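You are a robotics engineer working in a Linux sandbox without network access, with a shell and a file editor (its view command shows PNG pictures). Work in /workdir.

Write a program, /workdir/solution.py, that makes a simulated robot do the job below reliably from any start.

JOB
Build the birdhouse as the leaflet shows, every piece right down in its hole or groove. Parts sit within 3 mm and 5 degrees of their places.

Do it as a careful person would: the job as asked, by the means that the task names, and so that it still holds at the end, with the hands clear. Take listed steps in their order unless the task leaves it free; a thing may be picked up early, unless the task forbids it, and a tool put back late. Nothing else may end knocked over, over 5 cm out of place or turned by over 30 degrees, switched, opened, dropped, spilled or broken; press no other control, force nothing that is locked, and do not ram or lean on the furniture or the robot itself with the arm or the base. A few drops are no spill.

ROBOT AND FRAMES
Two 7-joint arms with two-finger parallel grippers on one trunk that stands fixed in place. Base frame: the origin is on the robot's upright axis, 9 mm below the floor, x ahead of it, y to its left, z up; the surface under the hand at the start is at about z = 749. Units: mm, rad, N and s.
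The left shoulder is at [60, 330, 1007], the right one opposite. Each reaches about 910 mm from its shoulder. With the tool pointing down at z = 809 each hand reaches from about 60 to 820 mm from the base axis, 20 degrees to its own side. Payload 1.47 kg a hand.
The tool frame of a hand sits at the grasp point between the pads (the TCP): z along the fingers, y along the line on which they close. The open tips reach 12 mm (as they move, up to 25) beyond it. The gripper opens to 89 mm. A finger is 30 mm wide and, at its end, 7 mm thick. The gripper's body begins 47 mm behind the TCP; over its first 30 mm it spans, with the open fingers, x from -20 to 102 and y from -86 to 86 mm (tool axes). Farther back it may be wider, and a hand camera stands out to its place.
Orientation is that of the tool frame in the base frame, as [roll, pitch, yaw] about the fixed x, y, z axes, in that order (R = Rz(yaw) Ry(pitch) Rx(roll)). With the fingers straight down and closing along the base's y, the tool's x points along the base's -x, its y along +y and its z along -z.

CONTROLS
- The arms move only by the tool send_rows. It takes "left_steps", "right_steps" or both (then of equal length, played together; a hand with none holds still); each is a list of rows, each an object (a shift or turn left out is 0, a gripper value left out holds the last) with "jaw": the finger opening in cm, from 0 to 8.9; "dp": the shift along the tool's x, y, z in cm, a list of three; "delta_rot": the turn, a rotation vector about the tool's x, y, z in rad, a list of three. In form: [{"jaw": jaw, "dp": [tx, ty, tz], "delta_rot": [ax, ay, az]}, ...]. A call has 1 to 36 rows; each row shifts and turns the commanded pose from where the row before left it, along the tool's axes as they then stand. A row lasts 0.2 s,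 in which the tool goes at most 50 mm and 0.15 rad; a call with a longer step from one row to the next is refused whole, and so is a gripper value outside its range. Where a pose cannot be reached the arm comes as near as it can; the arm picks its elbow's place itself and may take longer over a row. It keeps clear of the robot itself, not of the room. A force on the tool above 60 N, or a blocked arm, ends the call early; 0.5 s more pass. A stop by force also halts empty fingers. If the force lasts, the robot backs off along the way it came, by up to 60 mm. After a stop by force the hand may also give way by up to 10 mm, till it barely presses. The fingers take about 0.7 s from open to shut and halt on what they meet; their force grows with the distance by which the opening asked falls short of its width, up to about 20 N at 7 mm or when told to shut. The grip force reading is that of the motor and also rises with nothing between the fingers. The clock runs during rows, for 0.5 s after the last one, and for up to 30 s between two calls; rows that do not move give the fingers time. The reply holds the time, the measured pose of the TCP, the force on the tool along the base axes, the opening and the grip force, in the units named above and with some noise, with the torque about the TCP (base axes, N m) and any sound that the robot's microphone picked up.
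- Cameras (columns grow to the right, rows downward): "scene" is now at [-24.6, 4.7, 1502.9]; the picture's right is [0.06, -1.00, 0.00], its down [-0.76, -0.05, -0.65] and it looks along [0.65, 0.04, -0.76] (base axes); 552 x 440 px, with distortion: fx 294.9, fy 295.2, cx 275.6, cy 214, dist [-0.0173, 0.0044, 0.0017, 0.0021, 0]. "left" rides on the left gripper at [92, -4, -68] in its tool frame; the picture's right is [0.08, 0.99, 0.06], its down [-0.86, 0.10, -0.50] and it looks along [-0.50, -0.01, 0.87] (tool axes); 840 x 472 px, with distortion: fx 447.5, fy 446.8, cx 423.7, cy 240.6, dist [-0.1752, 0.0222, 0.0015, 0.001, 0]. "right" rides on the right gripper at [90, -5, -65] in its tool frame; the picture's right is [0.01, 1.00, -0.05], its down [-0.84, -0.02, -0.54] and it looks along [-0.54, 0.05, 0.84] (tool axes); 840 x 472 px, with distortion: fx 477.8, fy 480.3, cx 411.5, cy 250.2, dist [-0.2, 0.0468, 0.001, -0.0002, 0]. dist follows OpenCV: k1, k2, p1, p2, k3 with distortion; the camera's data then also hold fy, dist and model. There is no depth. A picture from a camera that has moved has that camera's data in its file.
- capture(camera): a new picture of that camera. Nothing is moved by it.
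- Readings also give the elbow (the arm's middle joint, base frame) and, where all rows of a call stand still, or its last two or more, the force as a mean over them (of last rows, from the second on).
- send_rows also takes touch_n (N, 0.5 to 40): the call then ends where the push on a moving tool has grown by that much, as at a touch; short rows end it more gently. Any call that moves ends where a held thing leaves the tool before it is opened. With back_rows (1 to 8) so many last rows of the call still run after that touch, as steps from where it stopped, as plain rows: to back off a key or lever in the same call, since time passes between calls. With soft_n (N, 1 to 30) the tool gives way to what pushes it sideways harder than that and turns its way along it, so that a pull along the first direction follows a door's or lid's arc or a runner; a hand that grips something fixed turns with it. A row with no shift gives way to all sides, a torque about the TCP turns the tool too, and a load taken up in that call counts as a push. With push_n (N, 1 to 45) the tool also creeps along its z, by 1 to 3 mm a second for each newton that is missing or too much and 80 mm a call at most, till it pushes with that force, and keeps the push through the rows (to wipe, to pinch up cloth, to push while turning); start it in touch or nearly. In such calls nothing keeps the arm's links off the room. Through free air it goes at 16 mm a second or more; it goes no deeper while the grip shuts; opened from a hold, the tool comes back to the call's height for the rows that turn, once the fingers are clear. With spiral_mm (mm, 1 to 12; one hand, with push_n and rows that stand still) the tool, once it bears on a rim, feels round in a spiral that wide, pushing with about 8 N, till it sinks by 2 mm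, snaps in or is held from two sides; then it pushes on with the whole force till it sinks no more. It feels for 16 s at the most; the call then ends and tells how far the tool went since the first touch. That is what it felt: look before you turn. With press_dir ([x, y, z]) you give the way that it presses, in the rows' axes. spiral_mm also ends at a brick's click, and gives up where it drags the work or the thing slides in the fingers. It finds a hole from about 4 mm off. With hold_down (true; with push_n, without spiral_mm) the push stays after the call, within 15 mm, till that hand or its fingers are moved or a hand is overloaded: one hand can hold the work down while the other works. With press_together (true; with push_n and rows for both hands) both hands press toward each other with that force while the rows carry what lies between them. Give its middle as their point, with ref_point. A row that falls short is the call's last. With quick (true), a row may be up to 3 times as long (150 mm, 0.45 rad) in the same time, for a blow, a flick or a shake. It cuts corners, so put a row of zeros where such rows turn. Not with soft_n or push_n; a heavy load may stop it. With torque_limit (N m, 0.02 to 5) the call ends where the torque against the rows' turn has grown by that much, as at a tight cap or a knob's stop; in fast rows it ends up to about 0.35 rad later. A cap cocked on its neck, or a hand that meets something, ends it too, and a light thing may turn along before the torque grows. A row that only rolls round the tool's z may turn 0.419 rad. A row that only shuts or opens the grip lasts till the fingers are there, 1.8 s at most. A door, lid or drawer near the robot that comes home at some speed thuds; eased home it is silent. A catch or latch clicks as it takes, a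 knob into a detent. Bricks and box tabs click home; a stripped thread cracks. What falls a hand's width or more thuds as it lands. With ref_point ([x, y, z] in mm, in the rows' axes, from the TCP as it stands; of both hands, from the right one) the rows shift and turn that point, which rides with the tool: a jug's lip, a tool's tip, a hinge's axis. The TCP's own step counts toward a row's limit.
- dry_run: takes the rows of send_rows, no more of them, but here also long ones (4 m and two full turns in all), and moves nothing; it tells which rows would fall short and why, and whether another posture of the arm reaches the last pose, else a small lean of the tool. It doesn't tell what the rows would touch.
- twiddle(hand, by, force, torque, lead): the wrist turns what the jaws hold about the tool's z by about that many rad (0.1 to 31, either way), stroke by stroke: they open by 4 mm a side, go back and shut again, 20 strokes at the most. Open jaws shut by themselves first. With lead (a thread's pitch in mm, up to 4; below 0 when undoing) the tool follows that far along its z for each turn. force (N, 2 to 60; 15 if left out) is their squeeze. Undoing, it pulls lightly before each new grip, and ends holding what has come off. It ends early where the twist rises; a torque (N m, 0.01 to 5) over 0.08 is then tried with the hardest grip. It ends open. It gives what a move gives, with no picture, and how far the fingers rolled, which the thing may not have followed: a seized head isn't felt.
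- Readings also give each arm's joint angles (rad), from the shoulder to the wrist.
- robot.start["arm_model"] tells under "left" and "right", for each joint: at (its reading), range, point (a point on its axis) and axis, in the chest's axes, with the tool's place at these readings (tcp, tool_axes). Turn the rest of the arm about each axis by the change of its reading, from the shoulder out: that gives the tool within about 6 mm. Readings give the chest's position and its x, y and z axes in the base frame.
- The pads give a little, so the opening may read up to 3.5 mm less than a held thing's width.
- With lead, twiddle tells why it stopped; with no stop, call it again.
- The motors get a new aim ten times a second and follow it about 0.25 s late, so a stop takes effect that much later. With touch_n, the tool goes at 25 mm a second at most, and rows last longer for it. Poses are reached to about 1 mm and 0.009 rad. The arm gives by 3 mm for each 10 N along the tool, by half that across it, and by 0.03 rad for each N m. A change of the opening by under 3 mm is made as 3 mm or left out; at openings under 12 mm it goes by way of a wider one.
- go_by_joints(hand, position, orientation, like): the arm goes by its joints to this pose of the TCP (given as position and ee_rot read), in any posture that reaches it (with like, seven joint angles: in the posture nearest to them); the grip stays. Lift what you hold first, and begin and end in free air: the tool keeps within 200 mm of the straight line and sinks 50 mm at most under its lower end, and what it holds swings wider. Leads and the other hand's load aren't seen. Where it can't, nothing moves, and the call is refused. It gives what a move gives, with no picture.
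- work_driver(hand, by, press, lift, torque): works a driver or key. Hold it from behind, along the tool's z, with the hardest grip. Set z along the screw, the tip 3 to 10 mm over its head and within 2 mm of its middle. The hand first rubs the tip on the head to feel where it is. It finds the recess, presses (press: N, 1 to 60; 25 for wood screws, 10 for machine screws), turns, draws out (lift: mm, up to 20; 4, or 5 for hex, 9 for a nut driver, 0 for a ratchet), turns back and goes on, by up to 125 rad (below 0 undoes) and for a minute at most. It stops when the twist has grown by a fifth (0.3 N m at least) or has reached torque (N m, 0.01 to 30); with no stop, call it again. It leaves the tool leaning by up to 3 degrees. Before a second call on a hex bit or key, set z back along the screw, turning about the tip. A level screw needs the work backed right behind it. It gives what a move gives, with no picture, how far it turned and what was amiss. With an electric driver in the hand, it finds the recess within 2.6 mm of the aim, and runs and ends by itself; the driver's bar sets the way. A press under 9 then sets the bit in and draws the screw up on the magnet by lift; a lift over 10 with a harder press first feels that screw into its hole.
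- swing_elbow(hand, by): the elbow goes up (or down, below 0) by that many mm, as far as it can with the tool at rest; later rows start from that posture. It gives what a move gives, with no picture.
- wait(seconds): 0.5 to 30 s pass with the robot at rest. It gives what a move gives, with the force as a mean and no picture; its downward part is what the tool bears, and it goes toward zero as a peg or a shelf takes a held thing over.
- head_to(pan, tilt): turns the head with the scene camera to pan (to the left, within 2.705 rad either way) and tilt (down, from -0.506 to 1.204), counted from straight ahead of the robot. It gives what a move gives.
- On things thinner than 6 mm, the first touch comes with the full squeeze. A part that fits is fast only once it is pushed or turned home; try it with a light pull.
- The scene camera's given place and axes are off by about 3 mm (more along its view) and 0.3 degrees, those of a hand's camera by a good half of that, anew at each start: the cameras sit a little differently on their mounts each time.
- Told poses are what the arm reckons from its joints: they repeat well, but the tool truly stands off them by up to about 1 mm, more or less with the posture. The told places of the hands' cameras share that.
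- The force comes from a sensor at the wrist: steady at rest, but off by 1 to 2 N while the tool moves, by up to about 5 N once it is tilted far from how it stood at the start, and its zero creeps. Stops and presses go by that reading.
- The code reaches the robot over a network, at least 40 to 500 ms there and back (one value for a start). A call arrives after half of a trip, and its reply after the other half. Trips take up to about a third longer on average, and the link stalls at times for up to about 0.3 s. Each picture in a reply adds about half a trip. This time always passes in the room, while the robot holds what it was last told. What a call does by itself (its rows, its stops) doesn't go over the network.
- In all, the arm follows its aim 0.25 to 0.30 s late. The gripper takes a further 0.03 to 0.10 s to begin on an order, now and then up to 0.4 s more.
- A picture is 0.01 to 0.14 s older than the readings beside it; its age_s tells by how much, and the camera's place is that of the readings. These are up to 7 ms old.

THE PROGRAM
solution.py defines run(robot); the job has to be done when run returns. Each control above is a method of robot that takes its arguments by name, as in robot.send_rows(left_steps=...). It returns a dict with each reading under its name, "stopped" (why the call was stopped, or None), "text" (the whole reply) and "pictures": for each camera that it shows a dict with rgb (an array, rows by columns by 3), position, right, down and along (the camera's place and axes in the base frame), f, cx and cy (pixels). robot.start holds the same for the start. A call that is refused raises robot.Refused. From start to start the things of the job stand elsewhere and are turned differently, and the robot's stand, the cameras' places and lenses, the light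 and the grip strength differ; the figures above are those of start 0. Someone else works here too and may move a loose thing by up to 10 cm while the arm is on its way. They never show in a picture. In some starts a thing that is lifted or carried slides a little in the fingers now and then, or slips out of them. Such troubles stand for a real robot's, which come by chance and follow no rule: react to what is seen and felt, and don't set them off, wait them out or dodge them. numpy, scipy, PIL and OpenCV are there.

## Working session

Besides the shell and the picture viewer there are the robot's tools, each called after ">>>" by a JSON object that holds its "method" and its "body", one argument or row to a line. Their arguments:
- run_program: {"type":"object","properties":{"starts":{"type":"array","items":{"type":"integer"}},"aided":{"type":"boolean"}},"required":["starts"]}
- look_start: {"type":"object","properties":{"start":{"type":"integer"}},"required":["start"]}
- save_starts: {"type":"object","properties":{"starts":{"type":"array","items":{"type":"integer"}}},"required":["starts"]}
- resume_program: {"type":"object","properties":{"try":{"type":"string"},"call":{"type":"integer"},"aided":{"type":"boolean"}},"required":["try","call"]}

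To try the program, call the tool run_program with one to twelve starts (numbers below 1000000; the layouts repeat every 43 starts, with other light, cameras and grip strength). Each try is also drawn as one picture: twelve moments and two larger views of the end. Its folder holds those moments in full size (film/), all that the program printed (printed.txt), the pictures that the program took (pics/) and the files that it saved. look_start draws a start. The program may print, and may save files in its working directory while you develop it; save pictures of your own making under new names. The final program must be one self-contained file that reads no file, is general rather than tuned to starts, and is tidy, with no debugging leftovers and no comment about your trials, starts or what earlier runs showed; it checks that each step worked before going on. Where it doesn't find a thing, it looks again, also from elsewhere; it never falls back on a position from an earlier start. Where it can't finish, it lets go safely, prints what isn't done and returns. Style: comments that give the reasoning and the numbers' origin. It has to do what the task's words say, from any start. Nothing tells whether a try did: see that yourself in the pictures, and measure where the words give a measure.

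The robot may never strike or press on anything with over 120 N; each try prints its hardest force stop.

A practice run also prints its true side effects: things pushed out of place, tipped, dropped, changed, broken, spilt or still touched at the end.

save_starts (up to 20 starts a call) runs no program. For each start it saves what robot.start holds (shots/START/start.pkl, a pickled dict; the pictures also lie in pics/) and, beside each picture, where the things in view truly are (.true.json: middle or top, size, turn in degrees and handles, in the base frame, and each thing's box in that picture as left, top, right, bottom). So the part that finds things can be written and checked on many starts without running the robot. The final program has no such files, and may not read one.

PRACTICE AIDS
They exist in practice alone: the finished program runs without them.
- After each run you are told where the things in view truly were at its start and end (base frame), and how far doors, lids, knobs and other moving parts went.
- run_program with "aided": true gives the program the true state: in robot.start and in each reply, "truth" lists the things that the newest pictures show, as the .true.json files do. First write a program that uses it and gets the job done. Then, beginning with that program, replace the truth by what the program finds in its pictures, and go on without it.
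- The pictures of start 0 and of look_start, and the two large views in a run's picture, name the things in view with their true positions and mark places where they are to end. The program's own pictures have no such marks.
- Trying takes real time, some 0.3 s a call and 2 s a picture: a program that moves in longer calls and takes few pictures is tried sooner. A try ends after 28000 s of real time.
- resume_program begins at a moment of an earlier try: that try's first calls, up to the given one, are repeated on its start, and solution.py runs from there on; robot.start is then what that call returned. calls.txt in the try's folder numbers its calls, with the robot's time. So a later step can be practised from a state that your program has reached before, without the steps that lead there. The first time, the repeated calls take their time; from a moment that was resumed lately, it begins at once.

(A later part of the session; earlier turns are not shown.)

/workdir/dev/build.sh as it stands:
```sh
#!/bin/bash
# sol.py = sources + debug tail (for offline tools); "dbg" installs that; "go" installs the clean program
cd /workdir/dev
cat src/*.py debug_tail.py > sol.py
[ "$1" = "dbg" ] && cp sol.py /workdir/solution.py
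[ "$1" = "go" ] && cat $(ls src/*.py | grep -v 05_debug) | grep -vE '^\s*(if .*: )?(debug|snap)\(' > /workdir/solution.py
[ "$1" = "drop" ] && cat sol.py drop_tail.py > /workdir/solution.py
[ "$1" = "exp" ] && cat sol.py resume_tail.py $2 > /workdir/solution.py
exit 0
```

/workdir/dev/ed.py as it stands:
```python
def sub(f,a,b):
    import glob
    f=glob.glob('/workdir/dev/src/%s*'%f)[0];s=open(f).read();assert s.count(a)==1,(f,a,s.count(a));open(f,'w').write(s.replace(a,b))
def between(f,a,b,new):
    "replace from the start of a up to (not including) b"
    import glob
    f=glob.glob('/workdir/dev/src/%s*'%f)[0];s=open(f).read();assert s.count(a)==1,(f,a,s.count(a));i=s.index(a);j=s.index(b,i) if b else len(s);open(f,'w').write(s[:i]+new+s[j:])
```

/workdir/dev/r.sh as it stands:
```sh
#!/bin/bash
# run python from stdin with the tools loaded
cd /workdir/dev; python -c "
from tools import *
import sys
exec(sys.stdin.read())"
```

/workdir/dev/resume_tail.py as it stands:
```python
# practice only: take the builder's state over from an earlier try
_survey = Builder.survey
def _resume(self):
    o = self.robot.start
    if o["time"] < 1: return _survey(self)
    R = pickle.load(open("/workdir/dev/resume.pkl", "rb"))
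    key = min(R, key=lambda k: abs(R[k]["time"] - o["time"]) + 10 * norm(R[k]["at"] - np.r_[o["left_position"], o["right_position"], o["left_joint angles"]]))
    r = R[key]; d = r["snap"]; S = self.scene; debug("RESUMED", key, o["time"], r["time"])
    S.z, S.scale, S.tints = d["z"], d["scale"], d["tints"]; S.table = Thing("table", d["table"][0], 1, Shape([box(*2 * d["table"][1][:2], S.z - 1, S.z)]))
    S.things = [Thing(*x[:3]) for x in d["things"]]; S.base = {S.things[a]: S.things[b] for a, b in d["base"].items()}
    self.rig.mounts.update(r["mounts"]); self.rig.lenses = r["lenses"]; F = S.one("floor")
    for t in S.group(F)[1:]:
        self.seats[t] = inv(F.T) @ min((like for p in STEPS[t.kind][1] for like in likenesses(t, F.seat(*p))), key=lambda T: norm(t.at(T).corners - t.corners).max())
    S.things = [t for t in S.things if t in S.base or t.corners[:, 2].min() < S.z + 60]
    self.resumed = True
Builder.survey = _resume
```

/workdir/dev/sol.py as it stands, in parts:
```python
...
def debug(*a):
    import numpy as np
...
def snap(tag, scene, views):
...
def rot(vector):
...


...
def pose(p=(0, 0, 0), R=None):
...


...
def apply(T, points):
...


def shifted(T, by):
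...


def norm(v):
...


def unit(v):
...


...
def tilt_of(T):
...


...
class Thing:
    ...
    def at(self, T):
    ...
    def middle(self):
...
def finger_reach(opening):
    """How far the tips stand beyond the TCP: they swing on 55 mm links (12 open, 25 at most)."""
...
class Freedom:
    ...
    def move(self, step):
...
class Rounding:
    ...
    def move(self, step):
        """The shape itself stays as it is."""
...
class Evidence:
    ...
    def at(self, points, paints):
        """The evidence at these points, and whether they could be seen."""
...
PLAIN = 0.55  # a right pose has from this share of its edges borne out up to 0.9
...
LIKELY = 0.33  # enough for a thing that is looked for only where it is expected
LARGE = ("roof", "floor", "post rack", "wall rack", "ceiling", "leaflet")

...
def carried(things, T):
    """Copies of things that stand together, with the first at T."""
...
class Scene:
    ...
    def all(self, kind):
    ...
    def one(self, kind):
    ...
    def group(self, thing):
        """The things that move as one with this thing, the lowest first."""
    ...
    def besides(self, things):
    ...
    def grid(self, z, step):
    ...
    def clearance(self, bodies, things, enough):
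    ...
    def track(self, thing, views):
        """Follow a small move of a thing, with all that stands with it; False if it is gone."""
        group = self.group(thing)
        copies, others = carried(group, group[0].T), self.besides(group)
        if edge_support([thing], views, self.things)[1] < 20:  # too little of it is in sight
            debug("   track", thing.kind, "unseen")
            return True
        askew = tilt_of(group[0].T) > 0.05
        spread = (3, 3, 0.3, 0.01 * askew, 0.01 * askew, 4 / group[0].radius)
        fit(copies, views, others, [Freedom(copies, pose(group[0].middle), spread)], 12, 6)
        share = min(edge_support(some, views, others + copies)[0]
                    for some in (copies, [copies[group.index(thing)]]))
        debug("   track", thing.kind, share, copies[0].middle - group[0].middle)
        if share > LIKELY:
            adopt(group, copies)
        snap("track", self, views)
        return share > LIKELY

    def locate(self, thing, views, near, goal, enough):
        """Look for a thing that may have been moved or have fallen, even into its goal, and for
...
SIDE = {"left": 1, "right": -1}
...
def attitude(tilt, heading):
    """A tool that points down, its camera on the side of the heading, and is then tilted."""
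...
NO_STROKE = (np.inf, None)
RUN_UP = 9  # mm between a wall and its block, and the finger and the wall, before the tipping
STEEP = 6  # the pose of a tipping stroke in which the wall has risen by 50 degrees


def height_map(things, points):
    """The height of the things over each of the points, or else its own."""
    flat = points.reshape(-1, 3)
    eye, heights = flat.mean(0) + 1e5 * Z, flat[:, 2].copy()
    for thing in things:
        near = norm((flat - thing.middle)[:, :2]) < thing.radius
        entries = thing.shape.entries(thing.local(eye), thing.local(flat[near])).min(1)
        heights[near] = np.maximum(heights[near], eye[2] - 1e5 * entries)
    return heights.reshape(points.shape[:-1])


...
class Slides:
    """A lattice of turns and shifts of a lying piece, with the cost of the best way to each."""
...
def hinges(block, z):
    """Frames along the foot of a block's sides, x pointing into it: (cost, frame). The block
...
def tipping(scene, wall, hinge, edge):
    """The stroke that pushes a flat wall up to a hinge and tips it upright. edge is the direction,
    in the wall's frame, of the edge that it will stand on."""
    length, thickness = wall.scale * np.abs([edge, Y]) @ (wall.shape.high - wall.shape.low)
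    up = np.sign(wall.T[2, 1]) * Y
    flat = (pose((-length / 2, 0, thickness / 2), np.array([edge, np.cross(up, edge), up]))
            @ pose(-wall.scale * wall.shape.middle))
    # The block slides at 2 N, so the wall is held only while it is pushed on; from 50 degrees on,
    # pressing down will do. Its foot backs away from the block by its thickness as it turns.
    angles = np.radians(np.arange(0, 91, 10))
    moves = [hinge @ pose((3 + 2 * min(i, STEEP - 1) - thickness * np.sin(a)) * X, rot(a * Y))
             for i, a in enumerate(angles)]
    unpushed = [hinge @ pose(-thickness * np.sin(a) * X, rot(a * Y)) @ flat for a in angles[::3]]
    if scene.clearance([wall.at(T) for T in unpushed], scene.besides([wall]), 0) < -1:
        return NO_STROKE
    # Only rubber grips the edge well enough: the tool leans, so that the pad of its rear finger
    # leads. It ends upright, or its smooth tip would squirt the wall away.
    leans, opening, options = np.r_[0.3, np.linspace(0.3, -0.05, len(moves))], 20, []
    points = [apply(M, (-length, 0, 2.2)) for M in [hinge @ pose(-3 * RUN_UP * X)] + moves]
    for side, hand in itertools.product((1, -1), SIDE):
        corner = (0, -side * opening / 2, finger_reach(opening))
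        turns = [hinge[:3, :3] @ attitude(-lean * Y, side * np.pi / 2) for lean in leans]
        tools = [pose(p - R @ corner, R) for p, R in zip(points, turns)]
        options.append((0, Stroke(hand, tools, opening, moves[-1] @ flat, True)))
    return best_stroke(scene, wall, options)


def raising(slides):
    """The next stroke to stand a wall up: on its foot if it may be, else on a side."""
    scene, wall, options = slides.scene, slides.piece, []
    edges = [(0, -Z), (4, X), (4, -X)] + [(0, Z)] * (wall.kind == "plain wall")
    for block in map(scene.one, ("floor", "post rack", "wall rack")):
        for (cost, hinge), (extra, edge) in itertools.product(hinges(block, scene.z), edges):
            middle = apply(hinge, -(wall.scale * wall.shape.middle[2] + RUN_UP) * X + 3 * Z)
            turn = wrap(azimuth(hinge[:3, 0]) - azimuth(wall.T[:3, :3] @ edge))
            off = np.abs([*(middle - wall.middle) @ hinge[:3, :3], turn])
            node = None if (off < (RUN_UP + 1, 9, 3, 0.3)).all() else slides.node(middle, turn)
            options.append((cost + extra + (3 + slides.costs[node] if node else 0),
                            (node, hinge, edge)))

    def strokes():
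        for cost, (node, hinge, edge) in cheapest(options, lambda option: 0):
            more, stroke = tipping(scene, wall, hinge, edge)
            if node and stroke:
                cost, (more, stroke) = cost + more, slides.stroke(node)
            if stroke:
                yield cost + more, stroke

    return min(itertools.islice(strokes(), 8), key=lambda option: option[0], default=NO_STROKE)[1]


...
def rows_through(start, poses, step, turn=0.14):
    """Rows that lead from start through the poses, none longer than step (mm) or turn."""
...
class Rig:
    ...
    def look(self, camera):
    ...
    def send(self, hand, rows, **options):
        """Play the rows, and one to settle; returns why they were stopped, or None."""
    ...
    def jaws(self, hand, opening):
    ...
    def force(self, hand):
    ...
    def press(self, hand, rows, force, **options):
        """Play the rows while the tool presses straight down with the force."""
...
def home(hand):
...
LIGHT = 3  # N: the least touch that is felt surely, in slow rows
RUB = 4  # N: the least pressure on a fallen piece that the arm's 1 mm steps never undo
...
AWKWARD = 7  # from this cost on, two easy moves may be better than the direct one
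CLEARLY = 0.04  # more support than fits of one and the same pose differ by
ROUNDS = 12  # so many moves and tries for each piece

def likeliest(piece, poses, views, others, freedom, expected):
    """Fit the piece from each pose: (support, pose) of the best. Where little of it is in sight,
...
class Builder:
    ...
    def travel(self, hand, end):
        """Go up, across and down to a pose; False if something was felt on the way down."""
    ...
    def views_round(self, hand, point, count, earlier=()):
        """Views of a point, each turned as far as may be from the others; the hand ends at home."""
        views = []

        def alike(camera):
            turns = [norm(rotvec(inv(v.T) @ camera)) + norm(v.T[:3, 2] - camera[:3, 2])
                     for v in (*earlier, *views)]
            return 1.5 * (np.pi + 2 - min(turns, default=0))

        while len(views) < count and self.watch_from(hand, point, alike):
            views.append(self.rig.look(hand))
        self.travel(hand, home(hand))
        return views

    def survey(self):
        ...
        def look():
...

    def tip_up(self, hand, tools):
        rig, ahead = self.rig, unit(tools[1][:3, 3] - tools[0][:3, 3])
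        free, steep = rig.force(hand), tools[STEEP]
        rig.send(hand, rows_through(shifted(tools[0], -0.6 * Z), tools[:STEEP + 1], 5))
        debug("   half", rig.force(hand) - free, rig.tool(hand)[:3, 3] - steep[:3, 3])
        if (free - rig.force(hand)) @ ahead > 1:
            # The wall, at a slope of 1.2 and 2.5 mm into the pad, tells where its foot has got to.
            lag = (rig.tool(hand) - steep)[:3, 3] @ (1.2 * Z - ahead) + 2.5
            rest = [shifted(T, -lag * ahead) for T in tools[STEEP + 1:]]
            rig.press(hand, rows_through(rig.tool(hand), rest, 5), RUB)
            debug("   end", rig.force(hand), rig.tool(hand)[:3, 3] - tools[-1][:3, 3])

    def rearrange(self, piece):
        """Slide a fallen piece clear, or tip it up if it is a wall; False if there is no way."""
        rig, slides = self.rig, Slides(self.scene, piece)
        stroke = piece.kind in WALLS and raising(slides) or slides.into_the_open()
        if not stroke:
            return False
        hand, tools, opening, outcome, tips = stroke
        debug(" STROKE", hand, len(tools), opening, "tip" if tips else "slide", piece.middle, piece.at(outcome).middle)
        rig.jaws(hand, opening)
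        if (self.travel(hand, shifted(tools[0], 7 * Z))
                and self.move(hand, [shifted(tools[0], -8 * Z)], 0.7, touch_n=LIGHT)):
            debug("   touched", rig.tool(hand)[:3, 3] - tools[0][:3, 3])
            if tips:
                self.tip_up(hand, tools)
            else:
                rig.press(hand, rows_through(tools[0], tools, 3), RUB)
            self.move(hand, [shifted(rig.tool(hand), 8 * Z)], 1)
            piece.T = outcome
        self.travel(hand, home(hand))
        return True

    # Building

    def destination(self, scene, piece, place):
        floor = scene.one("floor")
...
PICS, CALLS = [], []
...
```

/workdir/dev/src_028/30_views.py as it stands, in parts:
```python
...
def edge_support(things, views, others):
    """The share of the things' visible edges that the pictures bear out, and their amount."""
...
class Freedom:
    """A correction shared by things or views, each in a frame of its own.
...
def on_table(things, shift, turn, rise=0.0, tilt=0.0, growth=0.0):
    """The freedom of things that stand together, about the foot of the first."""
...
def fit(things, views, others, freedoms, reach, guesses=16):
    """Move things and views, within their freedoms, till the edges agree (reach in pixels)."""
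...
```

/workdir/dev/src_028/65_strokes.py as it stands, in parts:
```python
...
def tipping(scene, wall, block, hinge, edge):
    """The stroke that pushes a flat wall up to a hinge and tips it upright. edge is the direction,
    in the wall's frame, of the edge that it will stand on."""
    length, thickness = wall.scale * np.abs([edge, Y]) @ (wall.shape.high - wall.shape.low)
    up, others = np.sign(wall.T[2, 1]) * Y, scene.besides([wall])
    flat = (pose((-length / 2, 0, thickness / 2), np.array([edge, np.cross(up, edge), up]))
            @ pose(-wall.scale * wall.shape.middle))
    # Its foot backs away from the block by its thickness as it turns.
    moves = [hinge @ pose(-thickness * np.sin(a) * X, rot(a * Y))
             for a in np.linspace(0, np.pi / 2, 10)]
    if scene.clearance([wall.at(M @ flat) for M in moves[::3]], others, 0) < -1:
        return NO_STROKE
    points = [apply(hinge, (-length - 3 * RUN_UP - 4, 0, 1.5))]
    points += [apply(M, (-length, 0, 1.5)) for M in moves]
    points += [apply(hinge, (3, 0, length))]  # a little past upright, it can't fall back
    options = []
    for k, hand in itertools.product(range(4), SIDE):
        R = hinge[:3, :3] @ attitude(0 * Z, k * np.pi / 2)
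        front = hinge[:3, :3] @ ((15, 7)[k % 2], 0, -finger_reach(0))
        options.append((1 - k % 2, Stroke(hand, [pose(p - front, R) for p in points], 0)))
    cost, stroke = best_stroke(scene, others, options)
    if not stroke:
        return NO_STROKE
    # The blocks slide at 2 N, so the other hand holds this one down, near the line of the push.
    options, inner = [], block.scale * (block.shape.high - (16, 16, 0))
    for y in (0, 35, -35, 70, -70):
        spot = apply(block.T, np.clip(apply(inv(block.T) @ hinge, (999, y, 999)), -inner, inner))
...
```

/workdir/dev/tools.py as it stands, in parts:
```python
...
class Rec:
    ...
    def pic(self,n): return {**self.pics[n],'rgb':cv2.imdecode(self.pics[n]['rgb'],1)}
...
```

```bash
cd /workdir/dev; grep -v "track \|unwound" ../runs/033_start21/log.txt | cut -c1-180
```

```text
RESUMED 026:21:17 883.5 883.5
 STROKE right 11 20 tip [418.57 -25.36 752.95] [480.68 -16.9  796.85]
   touched [-0.34 -0.93  0.18]
   half [ 0.  -0.1 -0.3] [-0.36 -1.14 -0.08]
   FIND window wall [480.68 -16.9  796.85] #0
   refound window wall 0.464 [426.1  -22.01 753.64] 1.563 free 0.464 [426.11 -22.03 753.61] 1.564 #8 #9
   refound floor 0.678 [564.19  15.14 760.68]
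   refound window wall 0.756 [427.88 -23.31 753.03] 1.559 free 0.757 [427.89 -23.3  753.03] 1.559 #17
 STROKE right 11 20 tip [427.88 -23.31 753.03] [486.68 -16.04 796.85]
   touched [-0.5   0.88  0.08]
   half [-0.4  0.2 -0.4] [-0.09  0.3   0.82]
   FIND window wall [486.68 -16.04 796.85]
   TRUTH MOVED birdhouse floor [8. 1. 0.] #18
   refound window wall 0.437 [433.19 -21.59 753.53] 1.565 free 0.437 [433.2  -21.61 753.52] 1.564 #26 #27
   refound floor 0.69 [572.1   16.59 760.58]
   refound window wall 0.727 [434.6  -22.85 752.83] 1.562 free 0.728 [434.6  -22.85 752.83] 1.562 #35
 STROKE right 11 20 tip [434.6  -22.85 752.83] [494.87 -15.31 796.85]
   touched [0.43 0.31 0.08]
   half [ 0.1  0.3 -1.2] [-0.36  0.44  0.72]
   FIND window wall [494.87 -15.31 796.85]
   TRUTH MOVED birdhouse floor [6. 1. 0.] #36
   refound window wall 0.446 [440.84 -20.84 753.31] 1.565 free 0.444 [440.83 -20.83 753.37] 1.564 #44 #45
   refound floor 0.661 [577.87  17.66 760.85]
   refound window wall 0.731 [442.6  -22.15 753.05] 1.562 free 0.731 [442.59 -22.15 753.06] 1.562 #53
 STROKE right 11 20 tip [442.6  -22.15 753.05] [500.75 -14.5  796.85]
   touched [-1.12 -0.45  0.18]
   half [-0.1  0.1 -0.8] [-0.86 -0.58  0.52]
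   FIND window wall [500.75 -14.5  796.85]
   TRUTH MOVED birdhouse floor [6. 2. 0.]
   refound floor 0.669 [583.56  18.85 760.75]
   refound window wall 0.724 [447.62 -21.29 753.15] 1.561 free 0.722 [447.62 -21.29 753.15] 1.561 #62
GAVE UP too many tries have failed
```

```bash
cd /workdir/dev; cat > e5.py <<'E'
def _b(self):
    self.survey()
    rig, scene = self.rig, self.scene
    piece = [t for t in scene.all("window wall") if t not in scene.base][0]
    hand = "right"; L, t = piece.scale * 98.6, piece.scale * 6
    hinge = min((h for _, h in hinges(scene.one("floor"), scene.z)), key=lambda h: norm(h[:3, 3] - piece.middle))
    ahead = hinge[:3, 0]; gone = 0
    def tool(a, give, lean, o, h):
        R = hinge[:3, :3] @ attitude(-lean * Y, np.pi / 2)
        p = apply(hinge @ pose((give - t * np.sin(a)) * X, rot(a * Y)), (-L, 0, h + 6.5 * np.sin(lean)))
        return pose(p - R @ (0, -o / 2, finger_reach(o)), R)
    V = VARIANTS
    for n, (lean, o, h, spiral, step) in enumerate(V * 3):
        rig.jaws(hand, o)
        start = tool(0, gone - 16, lean, o, h)
        if n == 0: self.travel(hand, shifted(start, 20 * Z))
        self.move(hand, [shifted(start, 20 * Z), start], 10)
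        gone += 3
        self.move(hand, [tool(0, gone, lean, o, h)], 4)
        f0, z0 = rig.force(hand), rig.tool(hand)[2, 3] - start[2, 3]
        arc = [tool(np.radians(10 * i), gone + spiral * i, lean, o, h) for i in range(6)]
        if spiral: rig.send(hand, rows_through(arc[0], arc[1:], step))
        else: rig.send(hand, rows_through(arc[0], arc[1:], step), push_n=4, press_dir=(arc[0][:3, :3].T @ ahead).tolist())
        off = (rig.tool(hand) - arc[-1])[:3, 3]
        debug("trial", n, (lean, o, h, spiral, step), f0, z0, rig.force(hand), off, rig.reading["stopped"])
        snap("tip", scene, [rig.look(hand)])
        c = [x["centre"] for x in CALLS[-1][2]["truth"] if "floor" in x["name"]][0]
        gone = (np.array(c) - scene.one("floor").middle) @ ahead; debug("  gone", gone)
        self.move(hand, [tool(np.radians(10 * i), gone + 1, lean, o, h) for i in (4, 3, 2, 1)], 10)
        self.move(hand, [shifted(rig.tool(hand), 10 * Z - 15 * ahead)], 10)
VARIANTS = [(.3, 20, .3, 2, 5), (.15, 45, .3, 2, 5), (.3, 20, .3, 0, 3), (.15, 45, .3, 0, 3)]
Builder.build = _b
Builder.withdraw = lambda self: None
E
./build.sh exp e5.py
```

```text
(no output)
```

>>> {"method": "resume_program", "body": {
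  "try": "026_start21",
  "call": 431,
  "aided": true
}}

```text
start 21: the program ran to its end; ended at 1076 s after 87 calls; force stops 0; side effects: none; picture: runs/034_start21/film.png
truly, at the start (base frame, mm): birdhouse floor middle [559.0, 13.0, 761.0], turned -172.0 degrees; grooved corner post middle [626.0, -154.0, 819.0], turned 104.0 degrees; grooved corner post middle [642.0, -215.0, 819.0], turned 104.0 degrees; grooved corner post middle [658.0, -277.0, 819.0], turned 104.0 degrees; grooved corner post middle [674.0, -339.0, 819.0], turned 104.0 degrees; pink door wall middle [676.0, 345.0, 807.0], turned 63.0 degrees; cream window wall middle [753.0, 305.0, 807.0], turned -117.0 degrees; green plain wall middle [619.0, 236.0, 807.0], turned -117.0 degrees; cream window wall middle [696.0, 196.0, 807.0], turned 63.0 degrees; picket fence middle [549.0, -183.0, 785.0], turned 104.0 degrees; picket fence middle [593.0, -351.0, 785.0], turned 104.0 degrees; yellow perch middle [801.0, -375.0, 777.0], turned 111.0 degrees; pine ceiling board middle [425.0, -352.0, 766.0], turned 69.0 degrees; blue roof middle [489.0, 253.0, 792.0], turned 57.0 degrees; red chimney middle [691.0, -436.0, 772.0], turned 96.0 degrees; post block middle [608.0, -257.0, 762.0], turned -76.0 degrees
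truly, at the end (base frame, mm): birdhouse floor middle [628.0, 26.0, 761.0], turned -172.0 degrees; grooved corner post middle [676.0, 61.0, 817.0], turned 98.0 degrees; grooved corner post middle [571.0, 46.0, 817.0], turned -172.0 degrees; grooved corner post middle [691.0, -43.0, 817.0], turned -172.0 degrees; grooved corner post middle [586.0, -58.0, 817.0], turned -172.0 degrees; pink door wall middle [676.0, 345.0, 807.0], turned 63.0 degrees; cream window wall middle [491.0, -4.0, 753.0], turned 98.0 degrees; green plain wall middle [615.0, 237.0, 807.0], turned -117.0 degrees; cream window wall middle [696.0, 196.0, 807.0], turned 63.0 degrees; picket fence middle [549.0, -183.0, 785.0], turned 105.0 degrees; pine ceiling board middle [425.0, -352.0, 766.0], turned 69.0 degrees; blue roof middle [489.0, 253.0, 792.0], turned 57.0 degrees; post block middle [608.0, -257.0, 762.0], turned -75.0 degrees; wall block middle [686.0, 270.0, 762.0], turned -117.0 degrees; birdhouse leaflet middle [879.0, 23.0, 875.0], turned -106.0 degrees
The birdhouse is built.
cpu 1 pics 12 calls 87
```

```bash
cd /workdir/dev; grep -v "track \|unwound\|TRUTH" ../runs/034_start21/log.txt | cut -c1-140 | paste - -;  ./r.sh <<'E'
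r=Rec(21,'034')
grid([cv2.resize(r.pic(d['views'][0][0])['rgb'][100:,250:650],None,fx=.6,fy=.6,interpolation=cv2.INTER_AREA) for d in r.snaps],4)
E
```

```text
RESUMED 026:21:17 883.5 883.5	trial 0 (0.3, 20, 0.3, 2, 5) [-4.2 -2.1  2.8] 0.056 [-3.5 -0.6  4.2] [-0.19  0.17  2.29] None #0
  gone 7.757	trial 1 (0.15, 45, 0.3, 2, 5) [-3.6 -0.4  0.8] -0.082 [-2.6  0.3  2.7] [1.52 0.22 2.11] None
  gone 17.937	trial 2 (0.3, 20, 0.3, 0, 3) [-6.3 -3.3  7.3] -0.144 [-0.2  0.   0.3] [20.55  2.68 -0.41] None #2
  gone 19.918	trial 3 (0.15, 45, 0.3, 0, 3) [-6.1 -1.2  5.8] -0.082 [-0.1 -0.1  0. ] [18.57  2.62 -0.59] None
  gone 22.037	trial 4 (0.3, 20, 0.3, 2, 5) [-4.2 -1.5  2. ] 0.256 [-3.5 -0.6  4. ] [-0.31  0.13  1.59] None
  gone 31.089	trial 5 (0.15, 45, 0.3, 2, 5) [-3.6  0.   1.7] 0.118 [-2.8  0.1  2.8] [ 0.61 -0.1   1.71] None
  gone 40.279	trial 6 (0.3, 20, 0.3, 0, 3) [-3.  -2.3  2.4] 0.056 [ 0.1 -0.4  0.2] [26.42  4.    0.09] None #6
  gone 43.388	trial 7 (0.15, 45, 0.3, 0, 3) [-3.1 -0.4  0.4] 0.118 [-0.2  0.1 -0.2] [28.33  3.28  0.71] None
  gone 48.34	trial 8 (0.3, 20, 0.3, 2, 5) [-4.9 -1.1  2.7] 0.256 [-4.1 -1.4  5.1] [0.14 0.11 2.39] None
  gone 56.539	trial 9 (0.15, 45, 0.3, 2, 5) [-4.2 -2.   4. ] -0.082 [-3.2 -0.1  3.8] [ 0.4  -0.61  1.71] None
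  gone 65.729	trial 10 (0.3, 20, 0.3, 0, 3) [-3.8 -1.1  2.1] 0.356 [-0.3 -0.3  0.5] [27.02  4.09  0.29] None #10
  gone 67.71	trial 11 (0.15, 45, 0.3, 0, 3) [-4.5 -0.9  2.3] 0.118 [-0.4 -0.2  0.1] [22.24  2.83  0.61] None
  gone 70.681	
```

View /workdir/dev/a.png

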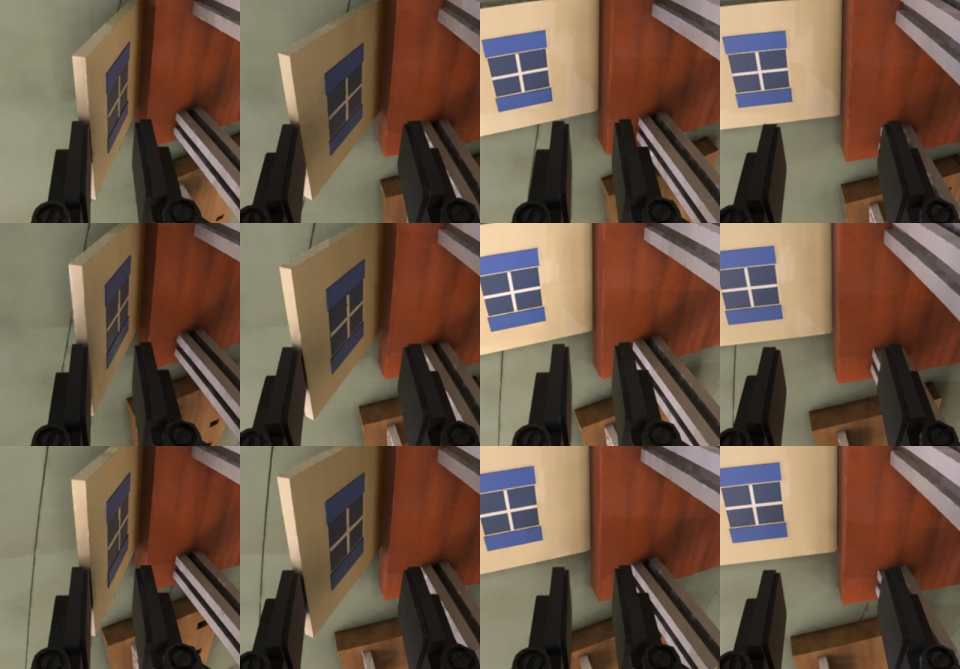

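```bash
cd /workdir/dev; python - <<'E'
from ed import *
between('80','    def tip_up(self, hand, tools):','    def rearrange','')
sub('80','''                self.tip_up(hand, tools)
''','''                rig.send(hand, rows_through(tools[0], [shifted(tools[1], -0.4 * Z)], 4))
                debug("   flush", rig.force(hand), rig.tool(hand)[:3, 3] - tools[1][:3, 3])
                rig.send(hand, rows_through(tools[1], tools[2:], 5))
                debug("   end", rig.force(hand), rig.tool(hand)[:3, 3] - tools[-1][:3, 3])
''')
sub('80','            if tips:\n','            if tips:  # in two calls, so that the pad has its hold before it rises\n')
between('65','STEEP = 6','\n\ndef height_map','')
between('65','    # The block slides at 2 N, so the wall','    for side, hand in itertools.product((1, -1), SIDE):','''    # Its foot backs away from the block by its thickness as it turns.
    moves = [hinge @ pose(-thickness * np.sin(a) * X, rot(a * Y))
             for a in np.radians(np.arange(0, 91, 10))]
    if scene.clearance([wall.at(M @ flat) for M in moves[::3]], scene.besides([wall]), 0) < -1:
        return NO_STROKE
    # The block slides at 2 N, so up to 50 degrees the wall is held only while it is pushed on.
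    moves = [shifted(M, 1.9 * min(i, 5) * hinge[:3, 0]) for i, M in enumerate(moves)]
    # Only rubber grips the edge well enough: the tool leans, so that the pad of its rear finger
    # leads, aimed 3 mm into the wall. It ends upright, or its tip would squirt the wall away.
    leans, opening, options = [0.3] * 7 + [0.22, 0.14, 0.06, 0], 20, []
    points = [apply(M, (3 - length, 0, 2.2)) for M in [hinge @ pose(-3.5 * RUN_UP * X)] + moves]
''')
E
cat > e5.py <<'E'
def _b(self):
    self.survey()
    rig, scene = self.rig, self.scene
    piece = [t for t in scene.all("window wall") if t not in scene.base][0]
    hand, tools0, opening, outcome, tips = raising(Slides(scene, piece))
    ahead = unit(tools0[1][:3, 3] - tools0[0][:3, 3]); gone = 0
    rig.jaws(hand, opening)
    for n, extra in enumerate((0, 0, -1.5, 1.5, -3, 0, 3)):
        tools = [shifted(T, (gone + extra * np.clip((i - 6) / 4, 0, 1) ** 2) * ahead) for i, T in enumerate(tools0)]
        if n == 0: self.travel(hand, shifted(tools[0], 7 * Z))
        self.move(hand, [shifted(tools[0], 7 * Z)], 10)
        self.move(hand, [shifted(tools[0], -8 * Z)], 0.7, touch_n=LIGHT)
        rig.send(hand, rows_through(tools[0], [shifted(tools[1], -0.4 * Z)], 4)); f0 = rig.force(hand)
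        rig.send(hand, rows_through(tools[1], tools[2:], 5))
        debug("trial", n, f0, rig.force(hand), (rig.tool(hand) - tools[-1])[:3, 3], rig.reading["stopped"])
        self.move(hand, [shifted(rig.tool(hand), 8 * Z)], 1)
        snap("tip", scene, [rig.look(hand)])
        tr = CALLS[-1][2]["truth"]
        c = [x["centre"] for x in tr if "floor" in x["name"]][0]
        gone = (np.array(c) - scene.one("floor").middle) @ ahead; debug("  gone", gone, [x["centre"] for x in tr if "window" in x["name"]])
        self.move(hand, [shifted(T, -1 * ahead + (1.9 * min(0, i - 5) * -1 - 1) * ahead) for i, T in enumerate(tools[1:])][:0:-1], 5)
        self.move(hand, [shifted(rig.tool(hand), 10 * Z - 15 * ahead)], 10)
Builder.build = _b
Builder.withdraw = lambda self: None
E
./build.sh exp e5.py
```

```text
(no output)
```

>>> {"method": "resume_program", "body": {
  "try": "026_start21",
  "call": 431,
  "aided": true
}}

```text
start 21: the program ran to its end; ended at 1093 s after 67 calls; force stops 0; side effects: none; picture: runs/035_start21/film.png
truly, at the start (base frame, mm): birdhouse floor middle [559.0, 13.0, 761.0], turned -172.0 degrees; grooved corner post middle [626.0, -154.0, 819.0], turned 104.0 degrees; grooved corner post middle [642.0, -215.0, 819.0], turned 104.0 degrees; grooved corner post middle [658.0, -277.0, 819.0], turned 104.0 degrees; grooved corner post middle [674.0, -339.0, 819.0], turned 104.0 degrees; pink door wall middle [676.0, 345.0, 807.0], turned 63.0 degrees; cream window wall middle [753.0, 305.0, 807.0], turned -117.0 degrees; green plain wall middle [619.0, 236.0, 807.0], turned -117.0 degrees; cream window wall middle [696.0, 196.0, 807.0], turned 63.0 degrees; picket fence middle [549.0, -183.0, 785.0],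 turned 104.0 degrees; picket fence middle [593.0, -351.0, 785.0], turned 104.0 degrees; yellow perch middle [801.0, -375.0, 777.0], turned 111.0 degrees; pine ceiling board middle [425.0, -352.0, 766.0], turned 69.0 degrees; blue roof middle [489.0, 253.0, 792.0], turned 57.0 degrees; red chimney middle [691.0, -436.0, 772.0], turned 96.0 degrees; post block middle [608.0, -257.0, 762.0], turned -76.0 degrees
truly, at the end (base frame, mm): birdhouse floor middle [621.0, 26.0, 761.0], turned -172.0 degrees; grooved corner post middle [669.0, 61.0, 817.0], turned 98.0 degrees; grooved corner post middle [565.0, 46.0, 817.0], turned -172.0 degrees; grooved corner post middle [684.0, -43.0, 817.0], turned -172.0 degrees; grooved corner post middle [580.0, -58.0, 817.0], turned -172.0 degrees; pink door wall middle [676.0, 345.0, 807.0], turned 63.0 degrees; cream window wall middle [485.0, -9.0, 753.0], turned 98.0 degrees; green plain wall middle [615.0, 237.0, 807.0], turned -117.0 degrees; cream window wall middle [696.0, 196.0, 807.0], turned 63.0 degrees; yellow perch middle [801.0, -375.0, 777.0], turned 111.0 degrees; pine ceiling board middle [425.0, -352.0, 766.0], turned 69.0 degrees; blue roof middle [489.0, 253.0, 792.0], turned 57.0 degrees; post block middle [608.0, -257.0, 762.0], turned -75.0 degrees; wall block middle [686.0, 270.0, 762.0], turned -117.0 degrees; birdhouse leaflet middle [879.0, 23.0, 875.0], turned -106.0 degrees
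The birdhouse is built.
cpu 2 pics 7 calls 67
```

```bash
cd /workdir/dev; grep -v "track \|unwound\|TRUTH\|RESUM" ../runs/035_start21/log.txt | cut -c1-140 | paste - -
```

```text
trial 0 [-4.3 -1.5  3.3] [-0.1 -0.1 -0.1] [-0.44  0.2  -0.01] None #0	  gone 6.767 [[429.0, -24.0, 753.0], [696.0, 196.0, 807.0]]
trial 1 [-4.  -1.1  2.3] [ 0.1  0.  -0.1] [-0.54  0.37 -0.41] None	  gone 16.947 [[438.0, -22.0, 753.0], [696.0, 196.0, 807.0]]
trial 2 [-4.3 -1.9  3.3] [-0.2 -0.1  3.9] [0.96 0.77 3.79] None	  gone 25.999 [[441.0, -19.0, 753.0], [696.0, 196.0, 807.0]]
trial 3 [-5.6 -1.2  5. ] [-0.6 -0.3  5. ] [1.32 0.41 3.99] None	  gone 36.179 [[451.0, -17.0, 753.0], [696.0, 196.0, 807.0]]
trial 4 [-5.2 -1.7  4.9] [-0.6 -0.2  3.3] [0.1  1.03 3.89] None	  gone 44.378 [[460.0, -14.0, 753.0], [696.0, 196.0, 807.0]]
trial 5 [-5.5 -1.9  5.2] [-0.6  0.6  4.6] [0.6  0.38 3.99] None	  gone 54.558 [[469.0, -12.0, 753.0], [696.0, 196.0, 807.0]]
trial 6 [-3.7 -1.8  2.5] [-0.3  0.2  4.6] [1.15 0.27 3.69] None	  gone 63.748 [[531.0, -2.0, 797.0], [696.0, 196.0, 807.0]]
```

```bash
cd /workdir/dev; grep -n "def on_table" -A8 src/30_views.py; python - <<'E'
from ed import *
sub('80','''    def rearrange(self, piece):''','''    def tip_up(self, hand, tools, wall):
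        """Make a tipping stroke, and shift the wall's top till it is seen to stand plumb."""
        rig = self.rig
        rig.send(hand, rows_through(tools[0], [shifted(tools[1], -0.4 * Z)], 4))
        debug("   flush", rig.force(hand), rig.tool(hand)[:3, 3] - tools[1][:3, 3])
        rig.send(hand, rows_through(tools[1], tools[2:], 5))  # only once the pad has its hold
        debug("   end", rig.force(hand), rig.tool(hand)[:3, 3] - tools[-1][:3, 3])
        for _ in range(2):
            poses = [shifted(wall.T, off * wall.T[:3, 1]) for off in (0, 3, -3, 6, -6)]
            share, T = likeliest(wall, poses, [rig.look(hand)], [],
                                 lambda t: on_table([t], 4, 0.03, 0.3, 0.06), False)
            debug("   plumb", share, 2 * (wall.middle[2] - self.scene.z) * T[2, 1] * T[:3, 1], wall.at(T).middle - wall.middle)
            if share > LIKELY:
                by = 2 * (wall.middle[2] - self.scene.z) * T[2, 1] * T[:3, 1]
                self.move(hand, [shifted(rig.tool(hand), by)], 2)

    def rearrange(self, piece):''')
between('80','            if tips:  # in two calls','        self.travel(hand, home(hand))\n        return True','''            piece.T = outcome
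            if tips:
                self.tip_up(hand, tools, piece)
            else:
                rig.press(hand, rows_through(tools[0], tools, 3), RUB)
            self.move(hand, [shifted(rig.tool(hand), 8 * Z)], 1)
''')
sub('65','''    for side, hand in itertools.product((1, -1), SIDE):''','''    points[-1] += 3 * hinge[:3, 0]  # the edge creeps so far under the finger meanwhile
    for side, hand in itertools.product((1, -1), SIDE):''')
between('65','            off = np.abs([*(middle','            options.append((cost + extra','''            off, node = (wall.middle - middle) @ hinge[:3, :3], slides.node(middle, turn)
            if (np.abs([*off, turn]) < (RUN_UP + 1, 9, 3, 0.3)).all():  # it lies there already
                node, hinge = None, hinge @ pose(off[1] * Y)
''')
between('50','        copies, others = carried(group, group[0].T), self.besides(group)','        debug("   track", thing.kind, share','''        if edge_support([thing], views, self.things)[1] < 20:  # too little of it is in sight
            debug("   track", thing.kind, "unseen")
            return True
        askew, others = tilt_of(group[0].T) > 0.05, self.besides(group)
        spread = (3, 3, 0.3, 0.01 * askew, 0.01 * askew, 4 / group[0].radius)
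        share, copies = -1, group
        for shift in 7 * np.array([0 * X, X, -X, Y, -Y]):
            if share < PLAIN:
                moved = carried(group, shifted(group[0].T, shift))
                fit(moved, views, others, [Freedom(moved, pose(moved[0].middle), spread)], 12, 6)
                support = min(edge_support(some, views, others + moved)[0]
                              for some in (moved, [moved[group.index(thing)]]))
                if support > share + 2 * CLEARLY:
                    share, copies = support, moved
''')
sub('80','CLEARLY = 0.04  # more support than fits of one and the same pose differ by\n','')
sub('50','LARGE = (','CLEARLY = 0.04  # more support than fits of one and the same pose differ by\nLARGE = (')
E
cat > e5.py <<'E'
def _b(self):
    self.survey()
    rig, scene = self.rig, self.scene
    piece = [t for t in scene.all("window wall") if t not in scene.base][0]
    hand, tools0, opening, outcome, tips = raising(Slides(scene, piece))
    ahead = unit(tools0[1][:3, 3] - tools0[0][:3, 3]); gone = 0
    rig.jaws(hand, opening)
    for n in range(7):
        tools = [shifted(T, gone * ahead) for i, T in enumerate(tools0)]; piece.T = shifted(outcome, gone * ahead)
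        if n == 0: self.travel(hand, shifted(tools[0], 7 * Z))
        self.move(hand, [shifted(tools[0], 7 * Z)], 10)
        self.move(hand, [shifted(tools[0], -8 * Z)], 0.7, touch_n=LIGHT)
        self.tip_up(hand, tools, piece)
        self.move(hand, [shifted(rig.tool(hand), 8 * Z)], 1)
        snap("tip", scene, [rig.look(hand)])
        tr = CALLS[-1][2]["truth"]
        c = [x["centre"] for x in tr if "floor" in x["name"]][0]
        gone = (np.array(c) - scene.one("floor").middle) @ ahead; debug("  gone", gone, [x["centre"] for x in tr if "window" in x["name"]][0])
        self.move(hand, [shifted(T, (1.9 * max(0, 5 - i) - 0.5) * ahead) for i, T in enumerate(tools[1:])][:0:-1], 5)
        self.move(hand, [shifted(rig.tool(hand), 10 * Z - 15 * ahead)], 10)
Builder.build = _b
Builder.withdraw = lambda self: None
E
./build.sh exp e5.py
```

```text
193:def on_table(things, shift, turn, rise=0.0, tilt=0.0, growth=0.0):
194-    """The freedom of things that stand together, about the foot of the first."""
195-    return Freedom(things, pose(things[0].T[:3, 3]), (shift, shift, rise, tilt, tilt, turn, growth))
196-
197-
198-def arm_errors(views):
199-    """The told poses are off by up to 1 mm, differently in each posture of the arm."""
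200-    return [Freedom([v], v.tool, (0.5, 0.5, 0.5, 0.001, 0.001, 0.001)) for v in views
201-            if v.tool is not None]
```

>>> {"method": "resume_program", "body": {
  "try": "026_start21",
  "call": 431,
  "aided": true
}}

```text
start 21: the program ran to its end; ended at 1114 s after 96 calls; force stops 0; side effects: none; picture: runs/036_start21/film.png
truly, at the start (base frame, mm): birdhouse floor middle [559.0, 13.0, 761.0], turned -172.0 degrees; grooved corner post middle [626.0, -154.0, 819.0], turned 104.0 degrees; grooved corner post middle [642.0, -215.0, 819.0], turned 104.0 degrees; grooved corner post middle [658.0, -277.0, 819.0], turned 104.0 degrees; grooved corner post middle [674.0, -339.0, 819.0], turned 104.0 degrees; pink door wall middle [676.0, 345.0, 807.0], turned 63.0 degrees; cream window wall middle [753.0, 305.0, 807.0], turned -117.0 degrees; green plain wall middle [619.0, 236.0, 807.0], turned -117.0 degrees; cream window wall middle [696.0, 196.0, 807.0], turned 63.0 degrees; picket fence middle [549.0, -183.0, 785.0], turned 104.0 degrees; picket fence middle [593.0, -351.0, 785.0], turned 104.0 degrees; yellow perch middle [801.0, -375.0, 777.0], turned 111.0 degrees; pine ceiling board middle [425.0, -352.0, 766.0], turned 69.0 degrees; blue roof middle [489.0, 253.0, 792.0], turned 57.0 degrees; red chimney middle [691.0, -436.0, 772.0], turned 96.0 degrees; post block middle [608.0, -257.0, 762.0], turned -76.0 degrees
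truly, at the end (base frame, mm): birdhouse floor middle [626.0, 26.0, 761.0], turned -172.0 degrees; grooved corner post middle [674.0, 61.0, 817.0], turned 98.0 degrees; grooved corner post middle [570.0, 46.0, 817.0], turned -172.0 degrees; grooved corner post middle [689.0, -43.0, 817.0], turned -172.0 degrees; grooved corner post middle [584.0, -58.0, 817.0], turned -172.0 degrees; pink door wall middle [676.0, 345.0, 807.0], turned 63.0 degrees; cream window wall middle [483.0, -6.0, 753.0], turned 98.0 degrees; green plain wall middle [615.0, 237.0, 807.0], turned -117.0 degrees; cream window wall middle [696.0, 196.0, 807.0], turned 63.0 degrees; yellow perch middle [801.0, -375.0, 777.0], turned 111.0 degrees; pine ceiling board middle [425.0, -352.0, 766.0], turned 69.0 degrees; blue roof middle [489.0, 253.0, 792.0], turned 57.0 degrees; post block middle [608.0, -257.0, 762.0], turned -75.0 degrees; wall block middle [686.0, 270.0, 762.0], turned -117.0 degrees; birdhouse leaflet middle [879.0, 23.0, 875.0], turned -106.0 degrees
The birdhouse is built.
cpu 4 pics 21 calls 96
```

```bash
cd /workdir/dev; grep -v "track \|unwound\|TRUTH\|RESUM\|flush" ../runs/036_start21/log.txt | cut -c1-140 | paste - - - -
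```

```text
   end [-0.6 -0.4  4.5] [1.31 1.01 3.89]	   plumb 0.573 [-0.19 -0.03  0.  ] [-0.68  0.57 -0.02]	   plumb 0.562 [-0.24 -0.04  0.  ] [-0.63  0.37 -0.02] #0	  gone 9.738 [477.0, -16.0, 797.0]
   end [-0.3 -0.1  4.8] [1.57 1.57 3.59]	   plumb 0.631 [-4.33 -0.61  0.2 ] [ 0.32  2.23 -0.05]	   plumb 0.586 [-1.66 -0.2   0.03] [-2.61  1.15 -0.01] #1	  gone 18.928 [434.0, -21.0, 753.0]
   end [-0.1  0.   4.8] [1.67 0.6  3.69]	   plumb 0.62 [-4.69 -0.65  0.24] [-0.14  0.93 -0.1 ]	   plumb 0.651 [0.43 0.06 0.  ] [-2.55  3.55  0.03] #2	  gone 28.117 [495.0, -10.0, 797.0]
   end [-0.6  1.   4.7] [0.76 0.83 3.99]	   plumb 0.691 [-1.82 -0.27  0.04] [-1.81  3.93 -0.03]	   plumb 0.599 [-0.16 -0.02  0.  ] [-2.46  4.57 -0.01] #3	  gone 37.307 [503.0, -9.0, 797.0]
   end [-0.3  0.2 -0.1] [-0.14  0.07 -0.21]	   plumb 0.444 [-2.82 -0.41  0.09] [ 1.71  3.92 -0.05]	   plumb 0.453 [-1.47 -0.21  0.02] [ 1.55  4.19 -0.03] #4	  gone 49.468 [467.0, -10.0, 753.0]
   end [-0.7 -0.6  5.2] [1.22 0.29 4.09]	   plumb 0.648 [-2.36 -0.35  0.06] [-0.8   6.11 -0.09]	   plumb 0.663 [0.49 0.07 0.  ] [-1.64  4.35 -0.14] #5	  gone 59.649 [473.0, -8.0, 753.0]
   end [-0.9 -0.7  4.3] [1.33 1.19 3.99]	   plumb 0.666 [-2.16 -0.31  0.05] [-1.53  8.84 -0.04]	   plumb 0.703 [0.51 0.07 0.  ] [-2.69 10.27 -0.04] #6	  gone 68.7 [483.0, -6.0, 753.0]
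```

```bash
cd /workdir/dev; ls; wc -l src/*; cat build.sh; ls /workdir/runs | tail -5
```

```text
a.png
b.png
base0.py
build.sh
c.png
capm.py
col.npy
common.py
debug_tail.py
drop_tail.py
e1.py
e2.py
e3.py
e4.py
e5.py
ed.py
falls016.pkl
fit0.pkl
fit1.pkl
fit19.pkl
fit2.pkl
fit3.pkl
fit30.pkl
fit4.pkl
fit5.pkl
fit6.pkl
fit7.pkl
fit8.pkl
fit9.pkl
m0.png
m1.png
meas.py
mkres.py
mont.py
o0.txt
o1.txt
prof
r.sh
resume.pkl
resume_tail.py
scene0.pkl
scene1.pkl
scene19.pkl
scene2.pkl
scene3.pkl
scene30.pkl
scene4.pkl
scene5.pkl
scene6.pkl
scene7.pkl
scene8.pkl
scene9.pkl
sol.py
src
src_012
src_014
src_016
src_028
t1.py
t10.py
t11.py
t12.py
t13.py
t14.py
t15.py
t16.py
t17.py
t18.py
t19.py
t2.py
t20.py
t21.py
t3.py
t4.py
t5.py
t6.py
t7.py
t8.py
t9.py
tools.py
    13 src/05_debug.py
    90 src/10_frames.py
   288 src/20_shapes.py
   265 src/30_views.py
   204 src/40_search.py
   298 src/50_scene.py
   336 src/60_plans.py
   199 src/65_strokes.py
   118 src/70_rig.py
   590 src/80_job.py
  2401 total
#!/bin/bash
# sol.py = sources + debug tail (for offline tools); "dbg" installs that; "go" installs the clean program
cd /workdir/dev
cat src/*.py debug_tail.py > sol.py
[ "$1" = "dbg" ] && cp sol.py /workdir/solution.py
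[ "$1" = "go" ] && cat $(ls src/*.py | grep -v 05_debug) | grep -vE '^\s*(if .*: )?(debug|snap)\(' > /workdir/solution.py
[ "$1" = "drop" ] && cat sol.py drop_tail.py > /workdir/solution.py
[ "$1" = "exp" ] && cat sol.py resume_tail.py $2 > /workdir/solution.py
exit 0
032_start21
033_start21
034_start21
035_start21
036_start21
```

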